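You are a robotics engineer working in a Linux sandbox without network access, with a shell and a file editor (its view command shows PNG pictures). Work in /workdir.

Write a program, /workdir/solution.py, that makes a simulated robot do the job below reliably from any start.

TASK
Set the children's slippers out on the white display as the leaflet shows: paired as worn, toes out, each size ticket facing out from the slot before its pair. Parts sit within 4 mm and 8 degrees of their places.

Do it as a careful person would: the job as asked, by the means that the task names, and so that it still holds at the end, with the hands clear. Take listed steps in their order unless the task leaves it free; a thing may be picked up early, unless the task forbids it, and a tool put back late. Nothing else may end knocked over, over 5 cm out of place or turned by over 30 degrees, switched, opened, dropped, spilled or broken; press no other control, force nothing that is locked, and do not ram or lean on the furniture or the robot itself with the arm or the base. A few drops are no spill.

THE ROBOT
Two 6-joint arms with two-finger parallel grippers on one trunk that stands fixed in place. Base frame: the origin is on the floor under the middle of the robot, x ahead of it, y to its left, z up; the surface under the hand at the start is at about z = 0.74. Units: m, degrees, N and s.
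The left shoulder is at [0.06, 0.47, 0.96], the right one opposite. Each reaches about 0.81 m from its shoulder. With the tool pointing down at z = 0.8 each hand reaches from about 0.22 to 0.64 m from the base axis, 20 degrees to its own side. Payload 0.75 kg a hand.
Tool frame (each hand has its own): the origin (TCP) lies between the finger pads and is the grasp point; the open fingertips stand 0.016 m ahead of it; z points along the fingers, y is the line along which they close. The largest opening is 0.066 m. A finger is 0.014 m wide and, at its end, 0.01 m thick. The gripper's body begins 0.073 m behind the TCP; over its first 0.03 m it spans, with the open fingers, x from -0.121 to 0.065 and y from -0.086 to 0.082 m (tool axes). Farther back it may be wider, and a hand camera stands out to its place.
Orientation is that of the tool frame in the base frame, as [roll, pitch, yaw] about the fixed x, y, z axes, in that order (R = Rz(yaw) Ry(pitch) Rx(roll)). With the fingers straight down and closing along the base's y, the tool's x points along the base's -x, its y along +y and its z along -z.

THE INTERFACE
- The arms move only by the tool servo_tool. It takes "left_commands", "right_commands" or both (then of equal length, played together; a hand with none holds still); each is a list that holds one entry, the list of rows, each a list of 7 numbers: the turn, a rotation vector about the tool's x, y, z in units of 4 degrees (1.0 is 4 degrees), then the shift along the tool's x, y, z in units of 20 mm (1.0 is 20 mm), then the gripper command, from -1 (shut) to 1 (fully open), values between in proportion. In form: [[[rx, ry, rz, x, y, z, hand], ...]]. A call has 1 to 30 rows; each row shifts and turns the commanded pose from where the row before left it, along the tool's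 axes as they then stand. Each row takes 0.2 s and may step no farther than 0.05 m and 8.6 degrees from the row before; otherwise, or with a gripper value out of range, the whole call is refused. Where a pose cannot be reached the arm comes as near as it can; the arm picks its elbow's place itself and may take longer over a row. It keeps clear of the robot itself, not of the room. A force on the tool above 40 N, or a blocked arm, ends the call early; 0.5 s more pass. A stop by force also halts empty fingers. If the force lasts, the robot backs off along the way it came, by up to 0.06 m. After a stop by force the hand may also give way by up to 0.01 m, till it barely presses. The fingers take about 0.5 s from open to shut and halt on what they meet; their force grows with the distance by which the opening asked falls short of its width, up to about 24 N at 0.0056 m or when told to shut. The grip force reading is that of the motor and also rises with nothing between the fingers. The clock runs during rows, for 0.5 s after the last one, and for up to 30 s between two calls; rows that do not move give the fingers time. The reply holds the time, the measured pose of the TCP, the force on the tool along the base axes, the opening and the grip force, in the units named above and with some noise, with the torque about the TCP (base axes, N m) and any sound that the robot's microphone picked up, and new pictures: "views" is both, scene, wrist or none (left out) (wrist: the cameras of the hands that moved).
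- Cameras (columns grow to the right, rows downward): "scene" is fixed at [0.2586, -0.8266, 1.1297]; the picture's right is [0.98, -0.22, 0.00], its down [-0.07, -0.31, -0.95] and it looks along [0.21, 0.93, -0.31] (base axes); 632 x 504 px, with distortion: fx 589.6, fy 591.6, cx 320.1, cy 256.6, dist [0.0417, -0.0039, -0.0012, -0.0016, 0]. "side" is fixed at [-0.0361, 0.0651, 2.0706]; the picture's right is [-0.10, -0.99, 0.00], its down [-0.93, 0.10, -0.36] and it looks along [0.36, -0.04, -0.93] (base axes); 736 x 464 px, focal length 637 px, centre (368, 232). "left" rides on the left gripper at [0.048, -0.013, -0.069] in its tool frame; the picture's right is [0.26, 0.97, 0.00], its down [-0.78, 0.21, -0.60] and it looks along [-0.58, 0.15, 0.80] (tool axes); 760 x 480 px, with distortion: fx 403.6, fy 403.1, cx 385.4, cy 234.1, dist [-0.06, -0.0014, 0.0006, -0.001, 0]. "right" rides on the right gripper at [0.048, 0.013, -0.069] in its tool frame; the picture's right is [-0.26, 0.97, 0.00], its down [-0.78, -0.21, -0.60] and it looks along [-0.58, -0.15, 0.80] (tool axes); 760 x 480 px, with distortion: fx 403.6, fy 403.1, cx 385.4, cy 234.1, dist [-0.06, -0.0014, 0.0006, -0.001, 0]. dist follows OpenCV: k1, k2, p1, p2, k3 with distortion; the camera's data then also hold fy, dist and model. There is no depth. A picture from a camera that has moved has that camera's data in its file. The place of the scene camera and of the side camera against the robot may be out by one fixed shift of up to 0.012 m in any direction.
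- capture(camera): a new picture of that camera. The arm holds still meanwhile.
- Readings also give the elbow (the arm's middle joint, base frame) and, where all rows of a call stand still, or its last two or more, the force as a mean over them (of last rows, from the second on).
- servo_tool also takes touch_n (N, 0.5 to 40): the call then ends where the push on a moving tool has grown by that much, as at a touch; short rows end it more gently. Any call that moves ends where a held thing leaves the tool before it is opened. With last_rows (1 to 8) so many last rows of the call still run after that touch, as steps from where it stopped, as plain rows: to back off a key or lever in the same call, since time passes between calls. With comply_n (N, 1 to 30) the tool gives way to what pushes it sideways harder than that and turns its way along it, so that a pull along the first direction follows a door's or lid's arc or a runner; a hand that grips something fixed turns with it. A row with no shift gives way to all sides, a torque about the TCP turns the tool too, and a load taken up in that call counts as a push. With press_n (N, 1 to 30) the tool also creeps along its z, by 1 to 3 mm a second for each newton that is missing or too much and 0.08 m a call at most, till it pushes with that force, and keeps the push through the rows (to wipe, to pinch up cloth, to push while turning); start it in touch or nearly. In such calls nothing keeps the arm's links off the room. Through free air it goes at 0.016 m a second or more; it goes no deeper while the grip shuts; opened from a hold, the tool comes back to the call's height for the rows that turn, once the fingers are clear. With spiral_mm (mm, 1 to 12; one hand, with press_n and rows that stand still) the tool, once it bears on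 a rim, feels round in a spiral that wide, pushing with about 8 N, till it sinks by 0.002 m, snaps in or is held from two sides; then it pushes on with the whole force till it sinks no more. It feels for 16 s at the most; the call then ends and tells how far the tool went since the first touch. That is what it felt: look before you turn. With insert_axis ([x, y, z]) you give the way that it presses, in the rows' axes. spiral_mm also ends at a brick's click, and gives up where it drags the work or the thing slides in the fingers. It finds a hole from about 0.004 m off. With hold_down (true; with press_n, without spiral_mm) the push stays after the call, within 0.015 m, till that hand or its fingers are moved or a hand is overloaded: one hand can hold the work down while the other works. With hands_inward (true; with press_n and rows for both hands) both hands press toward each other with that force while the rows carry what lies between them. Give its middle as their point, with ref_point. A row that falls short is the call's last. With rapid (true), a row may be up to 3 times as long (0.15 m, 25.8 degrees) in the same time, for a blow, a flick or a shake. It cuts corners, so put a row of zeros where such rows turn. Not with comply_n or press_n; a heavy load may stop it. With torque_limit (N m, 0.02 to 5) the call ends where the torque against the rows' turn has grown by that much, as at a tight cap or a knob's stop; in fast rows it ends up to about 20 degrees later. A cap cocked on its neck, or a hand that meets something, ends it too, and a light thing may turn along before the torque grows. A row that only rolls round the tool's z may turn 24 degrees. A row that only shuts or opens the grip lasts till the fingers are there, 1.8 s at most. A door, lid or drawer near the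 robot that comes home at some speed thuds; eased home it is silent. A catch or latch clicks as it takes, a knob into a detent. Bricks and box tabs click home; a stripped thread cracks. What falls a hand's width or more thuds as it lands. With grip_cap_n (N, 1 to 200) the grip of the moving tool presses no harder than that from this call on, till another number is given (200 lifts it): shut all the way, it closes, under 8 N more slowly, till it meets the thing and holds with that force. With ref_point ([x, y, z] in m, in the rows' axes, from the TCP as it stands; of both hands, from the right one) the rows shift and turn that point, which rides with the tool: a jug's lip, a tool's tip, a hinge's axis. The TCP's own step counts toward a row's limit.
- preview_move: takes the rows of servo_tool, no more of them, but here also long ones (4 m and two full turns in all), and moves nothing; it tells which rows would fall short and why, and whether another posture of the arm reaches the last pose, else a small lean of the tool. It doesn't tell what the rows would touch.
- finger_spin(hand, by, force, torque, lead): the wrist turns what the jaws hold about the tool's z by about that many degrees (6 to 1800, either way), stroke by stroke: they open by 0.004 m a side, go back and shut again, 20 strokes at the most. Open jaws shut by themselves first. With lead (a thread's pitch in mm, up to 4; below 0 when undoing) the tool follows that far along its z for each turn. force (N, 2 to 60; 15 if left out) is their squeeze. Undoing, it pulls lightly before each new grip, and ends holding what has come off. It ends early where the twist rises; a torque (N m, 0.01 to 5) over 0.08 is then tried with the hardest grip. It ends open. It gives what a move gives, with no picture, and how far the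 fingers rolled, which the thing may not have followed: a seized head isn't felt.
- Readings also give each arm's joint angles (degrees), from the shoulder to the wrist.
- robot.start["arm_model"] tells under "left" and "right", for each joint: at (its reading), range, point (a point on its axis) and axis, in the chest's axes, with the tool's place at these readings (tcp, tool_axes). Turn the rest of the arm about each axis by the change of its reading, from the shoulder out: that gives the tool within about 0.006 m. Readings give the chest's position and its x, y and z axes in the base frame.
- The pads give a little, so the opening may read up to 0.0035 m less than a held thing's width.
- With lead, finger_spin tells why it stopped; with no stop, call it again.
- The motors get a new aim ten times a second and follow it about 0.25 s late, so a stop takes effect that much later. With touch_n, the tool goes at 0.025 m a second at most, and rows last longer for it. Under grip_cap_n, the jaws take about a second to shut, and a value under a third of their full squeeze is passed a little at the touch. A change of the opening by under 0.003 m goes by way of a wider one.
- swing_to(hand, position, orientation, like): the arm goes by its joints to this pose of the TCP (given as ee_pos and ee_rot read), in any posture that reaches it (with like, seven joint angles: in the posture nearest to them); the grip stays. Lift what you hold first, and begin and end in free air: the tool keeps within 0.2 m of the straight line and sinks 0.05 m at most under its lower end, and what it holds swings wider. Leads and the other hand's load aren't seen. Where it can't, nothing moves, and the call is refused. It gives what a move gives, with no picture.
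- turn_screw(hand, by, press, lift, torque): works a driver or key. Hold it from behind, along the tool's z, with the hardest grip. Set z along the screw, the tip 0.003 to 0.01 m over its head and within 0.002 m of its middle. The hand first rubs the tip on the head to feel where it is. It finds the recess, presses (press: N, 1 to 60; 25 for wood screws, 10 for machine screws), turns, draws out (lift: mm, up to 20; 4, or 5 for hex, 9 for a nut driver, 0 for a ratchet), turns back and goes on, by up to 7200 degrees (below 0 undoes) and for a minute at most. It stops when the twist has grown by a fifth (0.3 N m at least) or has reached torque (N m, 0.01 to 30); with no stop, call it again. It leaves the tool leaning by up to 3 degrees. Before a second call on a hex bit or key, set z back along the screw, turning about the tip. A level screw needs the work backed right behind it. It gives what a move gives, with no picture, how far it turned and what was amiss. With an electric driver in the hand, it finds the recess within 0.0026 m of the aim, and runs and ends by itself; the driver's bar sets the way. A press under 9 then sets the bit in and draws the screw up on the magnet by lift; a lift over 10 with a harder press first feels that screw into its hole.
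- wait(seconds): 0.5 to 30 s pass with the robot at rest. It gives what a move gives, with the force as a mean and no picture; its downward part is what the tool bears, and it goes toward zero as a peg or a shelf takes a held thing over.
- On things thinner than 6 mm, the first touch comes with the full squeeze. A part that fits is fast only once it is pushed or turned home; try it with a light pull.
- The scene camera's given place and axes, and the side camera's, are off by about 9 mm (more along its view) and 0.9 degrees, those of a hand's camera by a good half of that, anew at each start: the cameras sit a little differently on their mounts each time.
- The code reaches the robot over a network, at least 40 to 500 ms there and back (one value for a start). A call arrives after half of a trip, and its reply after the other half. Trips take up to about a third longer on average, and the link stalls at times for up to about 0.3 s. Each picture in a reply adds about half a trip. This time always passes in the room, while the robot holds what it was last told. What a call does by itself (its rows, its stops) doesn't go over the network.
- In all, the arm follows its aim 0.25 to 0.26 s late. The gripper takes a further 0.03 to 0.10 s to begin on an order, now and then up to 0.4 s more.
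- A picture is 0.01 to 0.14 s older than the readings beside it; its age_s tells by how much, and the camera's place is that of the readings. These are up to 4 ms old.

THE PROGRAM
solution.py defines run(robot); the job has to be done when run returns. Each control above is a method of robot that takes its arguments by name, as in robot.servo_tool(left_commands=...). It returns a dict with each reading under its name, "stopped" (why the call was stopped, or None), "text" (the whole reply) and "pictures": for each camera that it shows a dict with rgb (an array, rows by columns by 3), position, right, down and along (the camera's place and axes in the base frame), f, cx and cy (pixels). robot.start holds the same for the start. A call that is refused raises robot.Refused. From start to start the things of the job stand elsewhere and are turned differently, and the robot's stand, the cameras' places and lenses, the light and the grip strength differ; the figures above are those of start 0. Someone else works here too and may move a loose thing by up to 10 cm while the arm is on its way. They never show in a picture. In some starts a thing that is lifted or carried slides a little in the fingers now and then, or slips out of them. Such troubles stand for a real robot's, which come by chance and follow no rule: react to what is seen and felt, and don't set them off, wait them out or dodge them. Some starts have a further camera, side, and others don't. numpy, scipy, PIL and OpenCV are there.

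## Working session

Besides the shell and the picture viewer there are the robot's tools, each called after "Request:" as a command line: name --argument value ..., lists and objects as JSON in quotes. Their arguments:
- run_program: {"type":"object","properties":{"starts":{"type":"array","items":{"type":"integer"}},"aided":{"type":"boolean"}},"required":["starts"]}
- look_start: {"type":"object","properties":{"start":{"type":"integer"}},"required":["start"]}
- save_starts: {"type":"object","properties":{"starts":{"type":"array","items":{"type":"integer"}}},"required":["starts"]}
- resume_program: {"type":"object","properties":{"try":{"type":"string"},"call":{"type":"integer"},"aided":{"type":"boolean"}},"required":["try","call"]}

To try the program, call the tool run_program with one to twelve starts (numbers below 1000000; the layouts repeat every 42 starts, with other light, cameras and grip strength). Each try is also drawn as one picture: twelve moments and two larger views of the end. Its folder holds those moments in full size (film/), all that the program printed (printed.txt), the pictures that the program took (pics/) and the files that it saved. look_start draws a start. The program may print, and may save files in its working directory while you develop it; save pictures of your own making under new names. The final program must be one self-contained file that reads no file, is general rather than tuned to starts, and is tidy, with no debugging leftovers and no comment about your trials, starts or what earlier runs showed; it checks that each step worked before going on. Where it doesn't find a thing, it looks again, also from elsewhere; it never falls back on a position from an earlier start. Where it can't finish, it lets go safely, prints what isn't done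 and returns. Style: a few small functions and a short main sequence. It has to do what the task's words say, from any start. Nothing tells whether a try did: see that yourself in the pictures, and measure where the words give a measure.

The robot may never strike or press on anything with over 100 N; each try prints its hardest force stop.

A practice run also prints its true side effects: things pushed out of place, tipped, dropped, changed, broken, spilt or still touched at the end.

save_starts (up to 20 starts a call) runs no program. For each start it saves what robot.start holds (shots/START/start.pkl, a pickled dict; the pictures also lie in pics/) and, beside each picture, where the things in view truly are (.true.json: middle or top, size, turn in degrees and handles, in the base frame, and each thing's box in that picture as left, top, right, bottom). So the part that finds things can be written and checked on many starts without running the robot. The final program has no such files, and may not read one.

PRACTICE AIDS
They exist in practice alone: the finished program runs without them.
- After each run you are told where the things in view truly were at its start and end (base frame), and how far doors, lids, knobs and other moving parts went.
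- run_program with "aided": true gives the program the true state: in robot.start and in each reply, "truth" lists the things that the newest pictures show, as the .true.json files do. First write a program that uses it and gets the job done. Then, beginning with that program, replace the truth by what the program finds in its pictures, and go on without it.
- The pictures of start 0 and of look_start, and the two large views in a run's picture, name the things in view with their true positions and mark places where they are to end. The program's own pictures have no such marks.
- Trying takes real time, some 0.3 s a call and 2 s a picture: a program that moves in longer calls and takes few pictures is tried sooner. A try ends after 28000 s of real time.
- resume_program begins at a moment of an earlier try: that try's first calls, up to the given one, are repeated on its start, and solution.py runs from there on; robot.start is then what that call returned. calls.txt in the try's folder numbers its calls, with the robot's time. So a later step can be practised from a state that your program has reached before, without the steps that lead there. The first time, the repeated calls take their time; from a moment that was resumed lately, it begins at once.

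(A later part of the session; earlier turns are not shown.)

View /workdir/runs/037_start91/film.png

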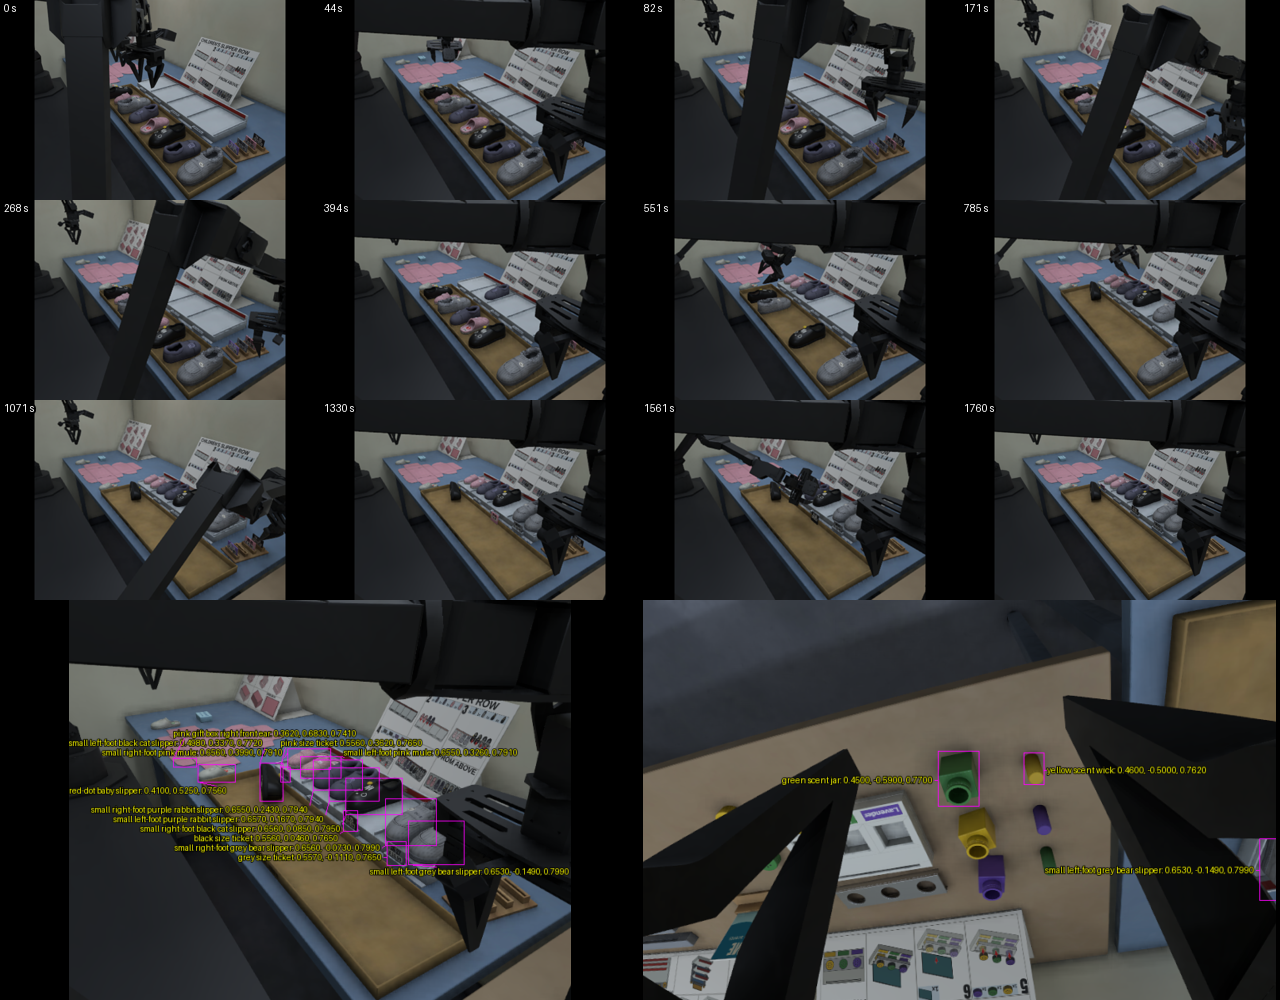

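```bash
cd /workdir && cat src/h_plan.py src/k_main.py
```

```text
# ---------------------------------------------------------------- planning

Hold = namedtuple("Hold", "frame width cost firm")  # frame: of the tool, in that of the thing
Leg = namedtuple("Leg", "arm hold place")
GRAZING = 40  # the cost of a grip whose fingers brush another thing
# Where the fingertips take a right slipper (x, y, z), the height about which they lean, and its width there; mm.
WAISTS = {"pink": (0, -0.6, 15, 11, 55), "purple": (0, -1.0, 21, 15.5, 58),
          "black": (-3, -1.3, 25, 17, 59), "grey": (-10, -0.9, 29, 25, 59)}
TIP = pose([-0.002, 0, -FINGERTIP])
LENS = np.array([0.048, 0, -0.069])
LEANING, WALL_GAP = 7 * DEG, 0.001


def slipper_holds(kind, foot):
    """Grips across the waist: from the toe's side or the heel's, pitched that way and leaning aside."""
    x, y, z, pivot, width = np.array(WAISTS[kind]) * MM
    holds = []
    for end, pitch, lean in grid((1, -1), (0, 12, 24, 34, 42, 50, 56), np.arange(-36, 37, 6)):
        if end == 1 or (pitch <= 24 and abs(lean) <= 18):
            slanted = turn(2, np.pi * (end == 1)) @ turn(1, -pitch * DEG) @ POINTING_DOWN
            frame = (pose([x + 0.004 * (pitch > 30), FEET[foot] * y, pivot], turn(0, lean * DEG))
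                     @ pose([0, 0, z - pivot + 0.004 * (abs(lean) / 36) ** 2], slanted) @ TIP)
            holds.append(Hold(frame, width, (pitch / 35) ** 2 + (lean / 16) ** 2 + 0.2 * (end < 0), True))
    return holds


def side_holds(kind):
    """Grips on the sole and the vamp of a slipper that lies on its side."""
    height = np.interp(40 / KINDS[kind].length, HEIGHT_STATIONS, KINDS[kind].heights) * MM
    return [Hold(pose([0.02, 0, height / 2], turn(0, side * np.pi / 2))
                 @ pose([0, 0, -0.008], turn(2, end) @ turn(1, -pitch * DEG) @ POINTING_DOWN) @ TIP,
                 height, 8 + (pitch / 35) ** 2, False)
            for side, end, pitch in grid((1, -1), (0, np.pi), (0, 20, 40))]


def firm_holds():
    """Grips on a ticket's two side edges, from the front."""
    return [Hold(pose([0, 0, 0.033], turn(1, -pitch * DEG) @ POINTING_DOWN) @ pose([-0.005, 0, -0.014]),
                 0.0495, ((pitch - 25) / 20) ** 2, True) for pitch in np.arange(0, 60, 5)]


def tip_holds():
    """Grips on two opposite edges of a ticket by the very fingertips, from all round; best if the camera sees its face."""
    holds = []
    for crosswise, pitch, roll, along in grid((0, 1), np.arange(-180, 180, 15) * DEG, (0, np.pi), (-1, 0, 1)):
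        axes = turn(1, -pitch) @ POINTING_DOWN @ turn(2, roll)
        corners = np.array([[-0.002, 0, FINGERTIP], [0.006, 0, FINGERTIP]]) @ axes.T
        deepest = corners[np.argmax(corners[:, 0] * np.sin(pitch))]
        frame = TICKET_MIDDLE @ pose(axes=turn(0, crosswise * np.pi / 2)) @ pose(0.012 * along * UP - deepest, axes)
        edge_on = abs(unit(apply(inv(TICKET_MIDDLE) @ frame, LENS))[0]) < 0.45
        holds.append(Hold(frame, 0.0495 - 0.008 * crosswise, 7 + 2 * abs(along) + crosswise + 5 * edge_on, False))
    return holds


def grip_cost(arm, fixtures, relief, tool, hands):
    """What speaks against a tool pose: a stretched arm or wrist, and things in the way of the gripper, opened wider and wider."""
    if tool[2, 2] > -0.35 or not arm.reaches(tool) or not arm.reaches(backed(tool), tool):
        return np.inf
    way = [backed(tool, gap) for gap in (0, 0.015, 0.035)]
    if any(fixtures.clearance(step, hands[0]) < MM for step in way):
        return np.inf
    q = np.array([arm.inverse(tool), arm.inverse(backed(tool))])
    spare = np.minimum(q - JOINT_LOW, JOINT_HIGH - q).min(0) / DEG
    cost = (max(q[0, 1] / DEG - 58, 0) / 6) ** 2 + np.sum((np.maximum(9 - spare[3:], 0) / 3) ** 2)
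    for points, price in zip(hands, (GRAZING, 6, 2)):
        clearance = min(relief.clearance(step, points) for step in way)
        if clearance < MM:
            return cost + price * (1 - 12 * clearance)
    return cost


def is_free(relief, key, place):
    """Whether a thing can stand there, with a little room round it."""
    body = SKINS[key][::7]
    return relief.clearance(place, (body + 0.002 * unit(body)) * [1, 1, 0]) > -0.003


def slipper_stops(scene, key):
    """The free places for a slipper, along the tray and in the middle of each bay."""
    stops = [scene.tray @ pose([0, y, TRAY_FLOOR], turn(2, yaw)) for y, yaw in grid(np.arange(-0.345, 0.35, 0.015), (0, np.pi))]
    stops += [scene.display @ pose([0.08, y * MM, DECK_Z], turn(2, np.pi)) for y in BAYS.values()]
    relief = scene.relief([key])
    return [stop for stop in stops if is_free(relief, key, stop)]


def tipped_stops(key, stops):
    """Poses in which a slipper stands on an edge of its sole, and from which it settles on the sole."""
    rolls = [turn(0, angle * DEG) for angle in (-40, 40)]
    return [stop @ pose(-(SKINS[key] @ roll[2]).min() * UP, roll) for stop in stops for roll in rolls]


def leaning_stops(scene, places, quarters=(0,), sides=(0,)):
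    """Poses in which a ticket leans on the inside of the tray's far wall: on some of its edges, face out or in."""
    foot = TRAY_INSIDE[0] - WALL_GAP - 0.0015 / np.cos(LEANING) - 0.0217 * np.tan(LEANING)
    return [scene.tray @ pose([foot, y, TRAY_FLOOR + 0.0015 * np.sin(LEANING)], turn(1, LEANING))
            @ pose((0.021 + 0.004 * (quarter % 2)) * UP, turn(0, quarter * np.pi / 2) @ turn(2, side * np.pi))
            @ inv(TICKET_MIDDLE)
            for y, quarter, side in grid(places, quarters, sides)]


def lying_stops(scene):
    """Poses in which a ticket lies flat in the tray, face up or down."""
    return [scene.tray @ pose([0, y, TRAY_FLOOR + 0.0015], turn(2, yaw * DEG) @ turn(1, pitch * DEG)) @ inv(TICKET_MIDDLE)
            for y, yaw, pitch in grid((-0.25, 0, 0.25), (0, 90, 180, 270), (90, -90))]


def cheapest(scene, arms, key, goal, holds, stops):
    """The cost of the best way of a thing to a goal, and its legs; at a stop between them it is gripped anew."""
    fixtures, relief = scene.relief(scene.things), scene.relief([key])
    grips = list(itertools.product(arms, holds))
    hands = {width: [gripper_points(min(width + 0.011, FULL_OPENING) + room) for room in (0, 0.004, 0.008)]
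             for width in {hold.width for hold in holds}}

    def costs(place):
        return [hold.cost + 3 + grip_cost(arm, fixtures, relief, place @ hold.frame, hands[hold.width]) for arm, hold in grips]

    places = [scene.things[key], goal]
    table = np.array([costs(place) for place in places])
    table[1, [not hold.firm for _, hold in grips]] = np.inf
    if table.max(0).min() > 6 and np.isfinite(table.min(1)).all():
        places += stops
        table = np.vstack([table] + [costs(place) for place in places[2:]])
    legs = np.maximum(table[:, None], table[None]) + 0.1 * np.minimum(table[:, None], table[None])
    totals, before = dijkstra(np.where(np.isfinite(legs.min(2)), legs.min(2), 0), indices=0, return_predecessors=True)
    route, node = [], 1
    while np.isfinite(totals[1]) and node:
        route.insert(0, Leg(*grips[legs[before[node], node].argmin()], places[node]))
        node = before[node]
    return totals[1], route


def plan_slipper(scene, arms, key):
    if not is_free(scene.relief([key]), key, scene.goal(key)):
        return np.inf, []
    holds, stops = slipper_holds(*key), slipper_stops(scene, key)
    if scene.things[key][2, 2] < np.cos(50 * DEG):
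        holds, stops = holds + side_holds(key[0]), stops + tipped_stops(key, stops)
    return cheapest(scene, arms, key, scene.goal(key), holds, stops)


def plan_ticket(scene, arms, key):
    stops = leaning_stops(scene, np.arange(-0.24, 0.25, 0.02))
    upright = cheapest(scene, arms, key, scene.goal(key), firm_holds(), stops)
    if upright[0] < GRAZING:
        return upright
    stops += leaning_stops(scene, (-0.25, 0, 0.25), range(4), (0, 1)) + lying_stops(scene)
    return cheapest(scene, arms, key, scene.goal(key), firm_holds() + tip_holds(), stops)


def plan(scene, arms, key):
    return (plan_slipper if key in SLIPPERS else plan_ticket)(scene, arms, key)


def plan_aside(scene, arms, key):
    """The legs that take a slipper to the nearest free stop."""
    stops = sorted(slipper_stops(scene, key), key=lambda stop: norm(offset(scene.things[key], stop)))
    return cheapest(scene, arms, key, stops[0], slipper_holds(*key), stops)[1] if stops else []


def in_the_way(scene, arms, key, cost):
    """The neighbours, farther out on the deck, without which a slipper could be gripped much better."""
    goal, found = scene.goal(key), []
    for other in [other for other in SLIPPERS if other in scene.things and abs(scene.goal(other)[1, 3]) > abs(goal[1, 3])]:
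        if norm(offset(goal, scene.things[other])[:3]) < 0.1:
            frame = scene.things.pop(other)
            found += [other] * bool(plan(scene, arms, key)[0] < min(cost - 1.5, GRAZING))
            scene.things[other] = frame
    return found


# ---------------------------------------------------------------- the job

STEPS = [[(kind, foot) for kind in pair for foot in FEET] for pair in (("pink", "purple"), ("black", "grey"))] + [TICKETS]
WORK_AREA = np.array([[0.32, -0.46, TABLE_Z], [0.66, 0.46, TABLE_Z]])


def read_survey(scene, arms, shots):
    """Calibrates the arms on these shots, and finds what is on the table."""
    if calibrate(arms, shots) > 0.003:
        raise Trouble("the pictures do not agree")
    find_display(scene, arms, shots)
    views = [develop(shot) for shot in shots]
    find_tray(scene, views)
    scene.holder = find_holder(views)
    find_things(scene, views)


def get_bearings(scene, arms):
    """Surveys the table; if that does not show enough, once more from other places."""
    shots = []
    for arm in arms:
        park(arm, Relief([CLUTTER]))
    for shift in ((0, 0, 0), (-0.03, -0.02, -0.01)):
        try:
            shots += [shot for arm in arms for shot in survey(arm, shift)]
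            return read_survey(scene, arms, shots)
        except Trouble as trouble:
            print(f"Setback: {trouble}.")
    raise Trouble("the table could not be made out")


def look_for(scene, arms, key):
    """Looks for a missing thing: round its last place, then farther out, then all over the table."""
    last, views = scene.lost.get(key, scene.holder if key in TICKETS else scene.tray)[:3, 3], []
    rings = [last + grid((-gap, gap), (-gap, gap), [0])[[0, 2, 3, 1]] for gap in (0.04, 0.11)]
    for spots in rings + [grid((0.38, 0.58), np.linspace(-0.4, 0.4, 6), [TABLE_Z])]:
        for i, spot in enumerate(spots):
            frame = pose(np.clip(spot, *WORK_AREA), turn(2, 0.8 * (i % 4) - 1.2))
            side, distance = ((-1, 0, 1.8), 0.22) if key in TICKETS else (UP, 0.27)
            views.append(look_at(arms, scene.relief(), frame, side, distance))
        find_things(scene, views)
        if key in scene.things:
            return
    raise Trouble(f"the {name(key)} was not found")


def choose(scene, arms, keys):
    """The thing to move next, with its legs: slippers from the display's middle outward, tickets from the front."""
    plans = []
    for key in sorted(keys, key=lambda key: abs(scene.goal(key)[1, 3]) if key in SLIPPERS else scene.things[key][0, 3]):
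        plans.append((*plan(scene, arms, key), key))
        if plans[-1][0] < GRAZING:
            break
    cost, legs, key = min(plans, key=lambda entry: entry[0])
    if not legs:
        raise Trouble(f"there is no way to bring the {name(key)} to its place")
    for other in in_the_way(scene, arms, key, cost) if key in SLIPPERS and scene.tries[key] > 1 else []:
        aside = plan_aside(scene, arms, other)
        if aside:
            return other, aside
    if cost >= GRAZING and scene.tries[key]:  # a small error is better borne than a neighbour pushed
        scene.tries[key] += len(MARGINS)
    return key, legs


def advance(scene, arms, keys):
    """Does the next thing that is needed to have these things in place: seeks, checks or moves one."""
    missing = [key for key in SHAPES if key not in scene.things and scene.searches[key] < 2]
    free = [key for key in keys if key in scene.things and not scene.is_covered(key, scene.things[key])]
    unchecked = [key for key in free if scene.in_place(key) and key not in scene.checked]
    astray = [key for key in free if not scene.in_place(key)]
    if missing:
        scene.searches[missing[0]] += 1
        look_for(scene, arms, missing[0])
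        scene.searches[missing[0]] = 0
    elif unchecked:
        inspect(scene, arms, unchecked[0])
    elif astray:
        key, legs = choose(scene, arms, astray)
        before = scene.things[key]
        inspect(scene, [legs[0].arm], key)
        if not (key in astray and scene.in_place(key)) and norm(offset(before, scene.things[key])[:3]) < 0.005:
            carry(scene, key, legs[0])
    return bool(missing or unchecked or astray)


def set_out(scene, arms, keys):
    """Works until these things have been seen in their places, or too much has gone wrong."""
    setbacks = 0
    scene.searches.clear()
    for _ in range(70):
        try:
            if setbacks > 10 or not advance(scene, arms, keys):
                return
        except Trouble as trouble:
            print(f"Setback: {trouble}.")
            setbacks += 1
            clear_hands(scene, arms)


def run(robot):
    arms, scene = [Arm(robot, side) for side in SIDES], Scene()
    arms[0].other, arms[1].other = arms[1], arms[0]
    try:
        get_bearings(scene, arms)
        for count in range(len(STEPS)):
            set_out(scene, arms, sum(STEPS[:count + 1], []))
        scene.checked.clear()
        set_out(scene, arms, list(SHAPES))
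        for arm in arms:
            park(arm, scene.relief())
    except (Trouble, robot.Refused) as trouble:
        print(f"Giving up: {trouble}.")
        clear_hands(scene, arms)
    undone = [name(key) for key in SHAPES if not scene.in_place(key)]
    print("Not in place: " + ", ".join(undone) if undone else "All slippers and tickets are in place.")
```

```bash
cd /workdir && cat src/i_moves.py src/e_ways.py
```

```text
# ---------------------------------------------------------------- moving things

SLOT_SEARCH = [(-0.6, 0), (-1.2, 0), (0, 0), (-0.6, -1), (-0.6, 1), (-1.8, 0), (0.6, 0)] * 2  # mm off the slot's middle


def inspect(scene, arms, key):
    """Looks at a thing from close by and corrects its place."""
    frame, relief = scene.things[key], scene.relief()
    if key in TICKETS:
        views = [look_at(arms, relief, pose((frame @ TICKET_MIDDLE)[:3, 3] - 0.021 * UP), (-1, 0, rise), 0.17) for rise in (3, 1)]
        track_holder(scene, views)
    else:
        views = [look_at(arms, relief, frame)]
        views += [look_at(arms, relief, frame, unlike=views)] if scene.in_place(key) or scene.is_propped(frame) else []
    track_tray(scene, views)
    if not track(scene, key, views):
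        scene.lose(key)
        raise Trouble(f"the {name(key)} is not where it was")
    scene.checked.add(key)


def way_off(scene, frame):
    """The direction in which a ticket comes free: up out of a slot, else away from what it may lean on."""
    if scene.in_slot(frame):
        return UP
    return unit(UP + frame[:3, 0] * np.sign(frame[:3, 0] @ [-0.1, 0, 1]))


def check_unmoved(scene, key, view):
    """A last look from over a thing, which someone may have moved; a doubt that a close look has cleared is not raised again."""
    frame = scene.things[key]
    in_view = view.sample(apply(frame, SKINS[key][::7])[None])[1].mean() > 0.15
    gone = in_view and fit(SHAPES[key], frame, [view], (4, 3, 2), scene.relief([key])).support < GLIMPSED
    scene.doubted = key if gone and scene.doubted != key else None
    if scene.doubted:
        raise Trouble(f"the {name(key)} seems to have been moved")


def take(scene, key, leg):
    """Closes the fingers on a thing."""
    arm, hold = leg.arm, leg.hold
    tool = scene.things[key] @ hold.frame
    arm.opening = min(hold.width + 0.011, FULL_OPENING)
    travel(arm, scene.relief(), backed(tool))
    check_unmoved(scene, key, look(arm))
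    scene.disturb(scene.things[key])
    if not arm.approach(tool, way_out(tool), (32, 15), touch_n=TOUCH):
        raise Trouble(f"the fingers met something at the {name(key)}")
    arm.trim(tool[:3, 1:2].T if key in SLIPPERS else np.eye(3)[:2], 0.001)
    if key in TICKETS and lies_flat(scene.things[key]):
        arm.follow(between(arm.goal, moved(arm.goal, -0.007 * way_out(tool)), 0.003), touch_n=9)
    width = arm.grip(0, grip_cap_n=20)
    arm.load, arm.held = key, inv(hold.frame @ pose(apply(inv(tool), arm.tool[:3, 3]) * [1, 0, 1]))
    if abs(width - hold.width) > 0.008:
        raise Trouble(f"the {name(key)} is not well in the fingers")
    if key in TICKETS:
        arm.slide(moved(arm.goal, 0.02 * way_off(scene, scene.things[key])))


def bring_over(scene, arm, place, height):
    """Carries the load to above a place, and gives the direction from which it is to come down."""
    tool = place @ inv(arm.held)
    over = raised(arm, tool, height)
    if over is None:
        raise Trouble(f"the {arm.side} arm does not reach over that place")
    travel(arm, scene.relief([arm.load]), over, [apply(arm.held, SKINS[arm.load][::7])])
    return unit(over[:3, 3] - tool[:3, 3])


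def release(scene, arm, place):
    arm.grip(FULL_OPENING)
    scene.things[arm.load], arm.load = place, None
    scene.disturb(place)
    arm.slide(backed(arm.goal))


def put_slipper(scene, arm, place):
    away = bring_over(scene, arm, place, 0.045)
    arm.approach(moved(place @ inv(arm.held), 0.006 * UP), away, (22, 8))
    arm.trim(np.eye(3)[:2], 0.001)
    arm.follow([moved(arm.goal, -(arm.tool @ arm.held - place)[2, 3] * UP)], touch_n=TOUCH)
    release(scene, arm, place)


def gauge_ticket(scene, arm):
    """Sees how the ticket sits in the fingers and where the tray stands, and gives the ticket's pose."""
    view = look(arm)
    found = ticket_in_hand(view, arm.held, scene.relief([arm.load]))
    if found.support < SEEN:
        raise Trouble(f"the {name(arm.load)} does not show in the fingers")
    arm.held = inv(view.tool) @ found.frame
    view.hide(apply(found.frame, SKINS[arm.load]))
    track_tray(scene, [view])
    return found.frame


def check_reach(arm, place):
    if not arm.reaches(place @ inv(arm.held), arm.goal):
        raise Trouble(f"the {name(arm.load)} has turned too far in the fingers")


def over_tray(scene, frame, x):
    """A pose turned like this one and abreast of it, low over the tray."""
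    y = np.clip(apply(inv(scene.tray), frame[:3, 3])[1], -0.33, 0.33)
    return pose(apply(scene.tray, [x, y, 0.06]), frame[:3, :3])


def go_along_tray(scene, arm, place):
    """Carries a ticket low over the empty tray instead of over the slippers."""
    for end in (pose((arm.goal @ arm.held)[:3, 3], place[:3, :3]), place):
        if arm.reaches(over_tray(scene, end, 0.04) @ inv(arm.held)):
            bring_over(scene, arm, over_tray(scene, end, 0.04), 0)


def rest_ticket(scene, arm, place):
    """Stands or lays the ticket in the tray; comes again if it has turned in the fingers on the way down."""
    in_tray = inv(scene.tray) @ place
    bring_over(scene, arm, moved(place, np.array([-0.005, 0, 0])), 0.045)
    gauge_ticket(scene, arm)
    for _ in range(3):
        place = scene.tray @ in_tray
        check_reach(arm, place)
        arm.approach(moved(place @ inv(arm.held), 0.004 * UP), unit(np.array([-0.2, 0, 1])), (22, 8))
        arm.trim(np.eye(3)[:1], 0.0007, arm.held[:3, 3])
        arm.follow([moved(arm.goal, -((arm.tool @ arm.held - place)[2, 3] + 0.001) * UP)], touch_n=TOUCH)
        if lies_flat(place) or abs(offset(place, gauge_ticket(scene, arm))[4]) < 5 * DEG:
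            break
    release(scene, arm, place)


def slot_ticket(scene, arm, place):
    """Lowers the ticket into its slot; where it comes to bear on the rim, tries again a little aside."""
    mouth = moved(place, (SLOT_TOP - SLOT_FLOOR) * UP)
    bring_over(scene, arm, mouth, 0.035)
    gauge_ticket(scene, arm)
    for x, y in SLOT_SEARCH:
        check_reach(arm, place)
        arm.approach(mouth @ pose(np.array([x, y, 4]) * MM) @ inv(arm.held), UP, (18, 8))
        arm.trim(np.eye(3)[:2], 0.0007, arm.held[:3, 3])
        arm.follow(between(arm.goal, moved(arm.goal, -0.015 * UP), 0.004), touch_n=9)
        foot = apply(inv(mouth), gauge_ticket(scene, arm)[:3, 3])
        if norm(foot[:2]) < 0.0045 and foot[2] < -0.003:
            arm.follow([moved(arm.goal, -(0.012 + foot[2]) * UP)], touch_n=TOUCH)
            return release(scene, arm, place)
    raise Trouble(f"the {name(arm.load)} does not go into its slot")


def carry(scene, key, leg):
    take(scene, key, leg)
    final = norm(offset(leg.place, scene.goal(key))) < 1e-6
    scene.tries[key] += final
    if key in TICKETS:
        go_along_tray(scene, leg.arm, leg.place)
    (put_slipper if key in SLIPPERS else slot_ticket if final else rest_ticket)(scene, leg.arm, leg.place)


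def set_down(scene, arm):
    """Lowers what the fingers hold until it touches, a ticket if possible into the tray."""
    if arm.load in TICKETS:
        with contextlib.suppress(Trouble):
            bring_over(scene, arm, over_tray(scene, arm.goal @ arm.held, 0), 0)
    points = np.vstack([apply(arm.held, SKINS[arm.load]), gripper_points(arm.read("grip_width"))])
    drop = max(scene.relief([arm.load]).clearance(arm.tool, points), 0)
    arm.follow(between(arm.goal, moved(arm.goal, -drop * UP), 0.008), touch_n=TOUCH)


def let_go(scene, arm):
    """Sets down what the fingers still hold, and takes the hand clear."""
    if arm.load is not None:
        holding = arm.grip(0) > 0.02
        if holding:
            set_down(scene, arm)
        arm.grip(arm.read("grip_width") + 0.012)
        back = offset(arm.tool @ arm.held, scene.things[arm.load])[:3] * (not holding)  # a fall is noticed late
        scene.things[arm.load] = moved(arm.tool @ arm.held, unit(back) * min(norm(back), 0.06))
        scene.lose(arm.load)
        arm.load = None
    if scene.relief().clearance(arm.tool, gripper_points(arm.opening), wide=True) < 0.07:
        clear = backed(arm.goal) if arm.reaches(backed(arm.goal), arm.goal) else raised(arm, arm.goal, 0.07)
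        arm.follow(between(arm.goal, arm.goal if clear is None else clear, 0.012))


def clear_hands(scene, arms):
    for arm in arms:
        with contextlib.suppress(Trouble, arm.robot.Refused):
            let_go(scene, arm)


# ---------------------------------------------------------------- getting about

HEADROOM = 0.026
Shot = namedtuple("Shot", "arm picture joints opening")


def raised(arm, tool, height):
    """The pose lifted, and drawn in toward the shoulder if the arm needs that."""
    inward = unit((arm.shoulder - tool[:3, 3]) * [1, 1, 0])
    options = [moved(tool, height * (UP + share * inward)) for share in (0, 0.08, 0.16, 0.3, 0.6)]
    return next((option for option in options if arm.reaches(option, tool)), None)


def way_out(tool):
    """The steepest direction that does not take a finger toward what lies between them."""
    return unit(UP - tool[2, 1] * tool[:3, 1])


def backed(tool, distance=0.055):
    return moved(tool, distance * way_out(tool))


def find_way(arm, relief, start, end, points):
    """The lowest free way, up, across and down, for the gripper and its load, or None."""
    for first, last in sorted(itertools.product((0, 0.03, 0.05, 0.07, 0.09, 0.12, 0.18), repeat=2), key=sum):
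        up, over = raised(arm, start, first) if first else start, raised(arm, end, last) if last else end
        if up is None or over is None or min(relief.clearance(tool, points, wide=True) for tool in (up, over)) < HEADROOM:
            continue
        middle = arm.sweep(up, over)
        if all(relief.clearance(tool, points, wide=True) >= HEADROOM for tool in middle):
            return (between(start, up) + [up] if first else []) + middle + ([over] + between(over, end) if last else [])
    return None


def move(arm, relief, goal, load=()):
    way = find_way(arm, relief, arm.goal, goal, np.vstack([gripper_points(arm.opening), *load]))
    if way is None:
        raise Trouble(f"no free way for the {arm.side} arm")
    arm.realign()
    arm.lead = np.zeros(6)
    arm.go(way)


def park(arm, relief):
    if norm(offset(arm.goal, arm.home)) > 0.01:
        move(arm, relief, arm.home)


def travel(arm, relief, goal, load=()):
    """Moves one arm over the table, with the other out of its way."""
    park(arm.other, relief)
    move(arm, relief, goal, load)


def take_shot(arm):
    return Shot(arm, arm.robot.capture(camera=arm.side)["pictures"][arm.side], arm.joints(), arm.read("grip_width"))


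def develop(shot):
    """The view of a shot, placed by the arm's calibration, with the fingers taken out."""
    arm, given = shot.arm, camera_frame(shot.picture)
    view = View(shot.picture, arm.camera(shot.joints, given, arm.errors))
    view.shade -= arm.white
    view.tool = arm.correction(shot.joints, arm.errors) @ given @ inv(arm.lens_mount)
    for finger in finger_points(shot.opening):
        view.hide(apply(view.tool, finger))
    return view


def look(arm):
    return develop(take_shot(arm))


def aim_camera(arm, target, distance, slant, bearing, roll):
    """The tool pose that shows the target a little above the fingers.

    The camera stands off by slant toward bearing; roll is where its picture's foot points.
    """
    along = -turn(2, bearing) @ turn(1, slant) @ UP
    right = unit(np.cross(turn(2, roll)[:, 0], along))
    axes = np.c_[right, np.cross(along, right), along] @ turn(0, -8 * DEG)
    return pose(target - distance * along, axes) @ inv(arm.lens_mount)


def viewpoints(arm, relief, frame, side, distance):
    """Tool poses that show a thing, with a cost that favours those from this side of it and along its length."""
    target, side, now = frame[:3, 3] + 0.025 * UP, frame[:3, :3] @ unit(np.array(side)), arm.inverse(arm.tool)
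    bearings = [np.arctan2(way[1], way[0]) for way in (arm.shoulder - target, side)[:1 + (side[2] < 0.97)]]
    found, points = [], gripper_points(FULL_OPENING)
    for slant, bearing, roll in grid(np.arange(0, 70, 10) * DEG, bearings, np.arange(0, 360, 20) * DEG):
        tool = aim_camera(arm, target, distance, slant, bearing, heading(frame) + roll)
        if arm.reaches(tool) and relief.clearance(tool, points, wide=True) > HEADROOM:
            askew, q = norm(side - turn(2, bearing) @ turn(1, slant) @ UP), arm.inverse(tool)
            stretch = max(36 - q[2] / DEG, 0) / 5  # the readings are poor where the elbow is nearly straight
            found.append((4 * askew + abs(np.sin(roll)) + 0.5 * np.abs(q - now).max() + stretch ** 2, arm, tool))
    return found


def look_at(arms, relief, frame, side=UP, distance=0.21, unlike=()):
    """The best view of a place that these arms can take, and that differs from some earlier ones."""
    choices = [(cost, arm, tool) for one in arms for cost, arm, tool in viewpoints(one, relief, frame, side, distance)
               if all(norm(offset(tool, view.tool)[3:]) > 30 * DEG for view in unlike)]
    if not choices:
        raise Trouble("no arm has a view of that place")
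    _, arm, tool = min(choices, key=lambda choice: choice[0])
    arm.opening = FULL_OPENING
    travel(arm, relief, tool)
    arm.go([], rest=2)
    return look(arm)
```

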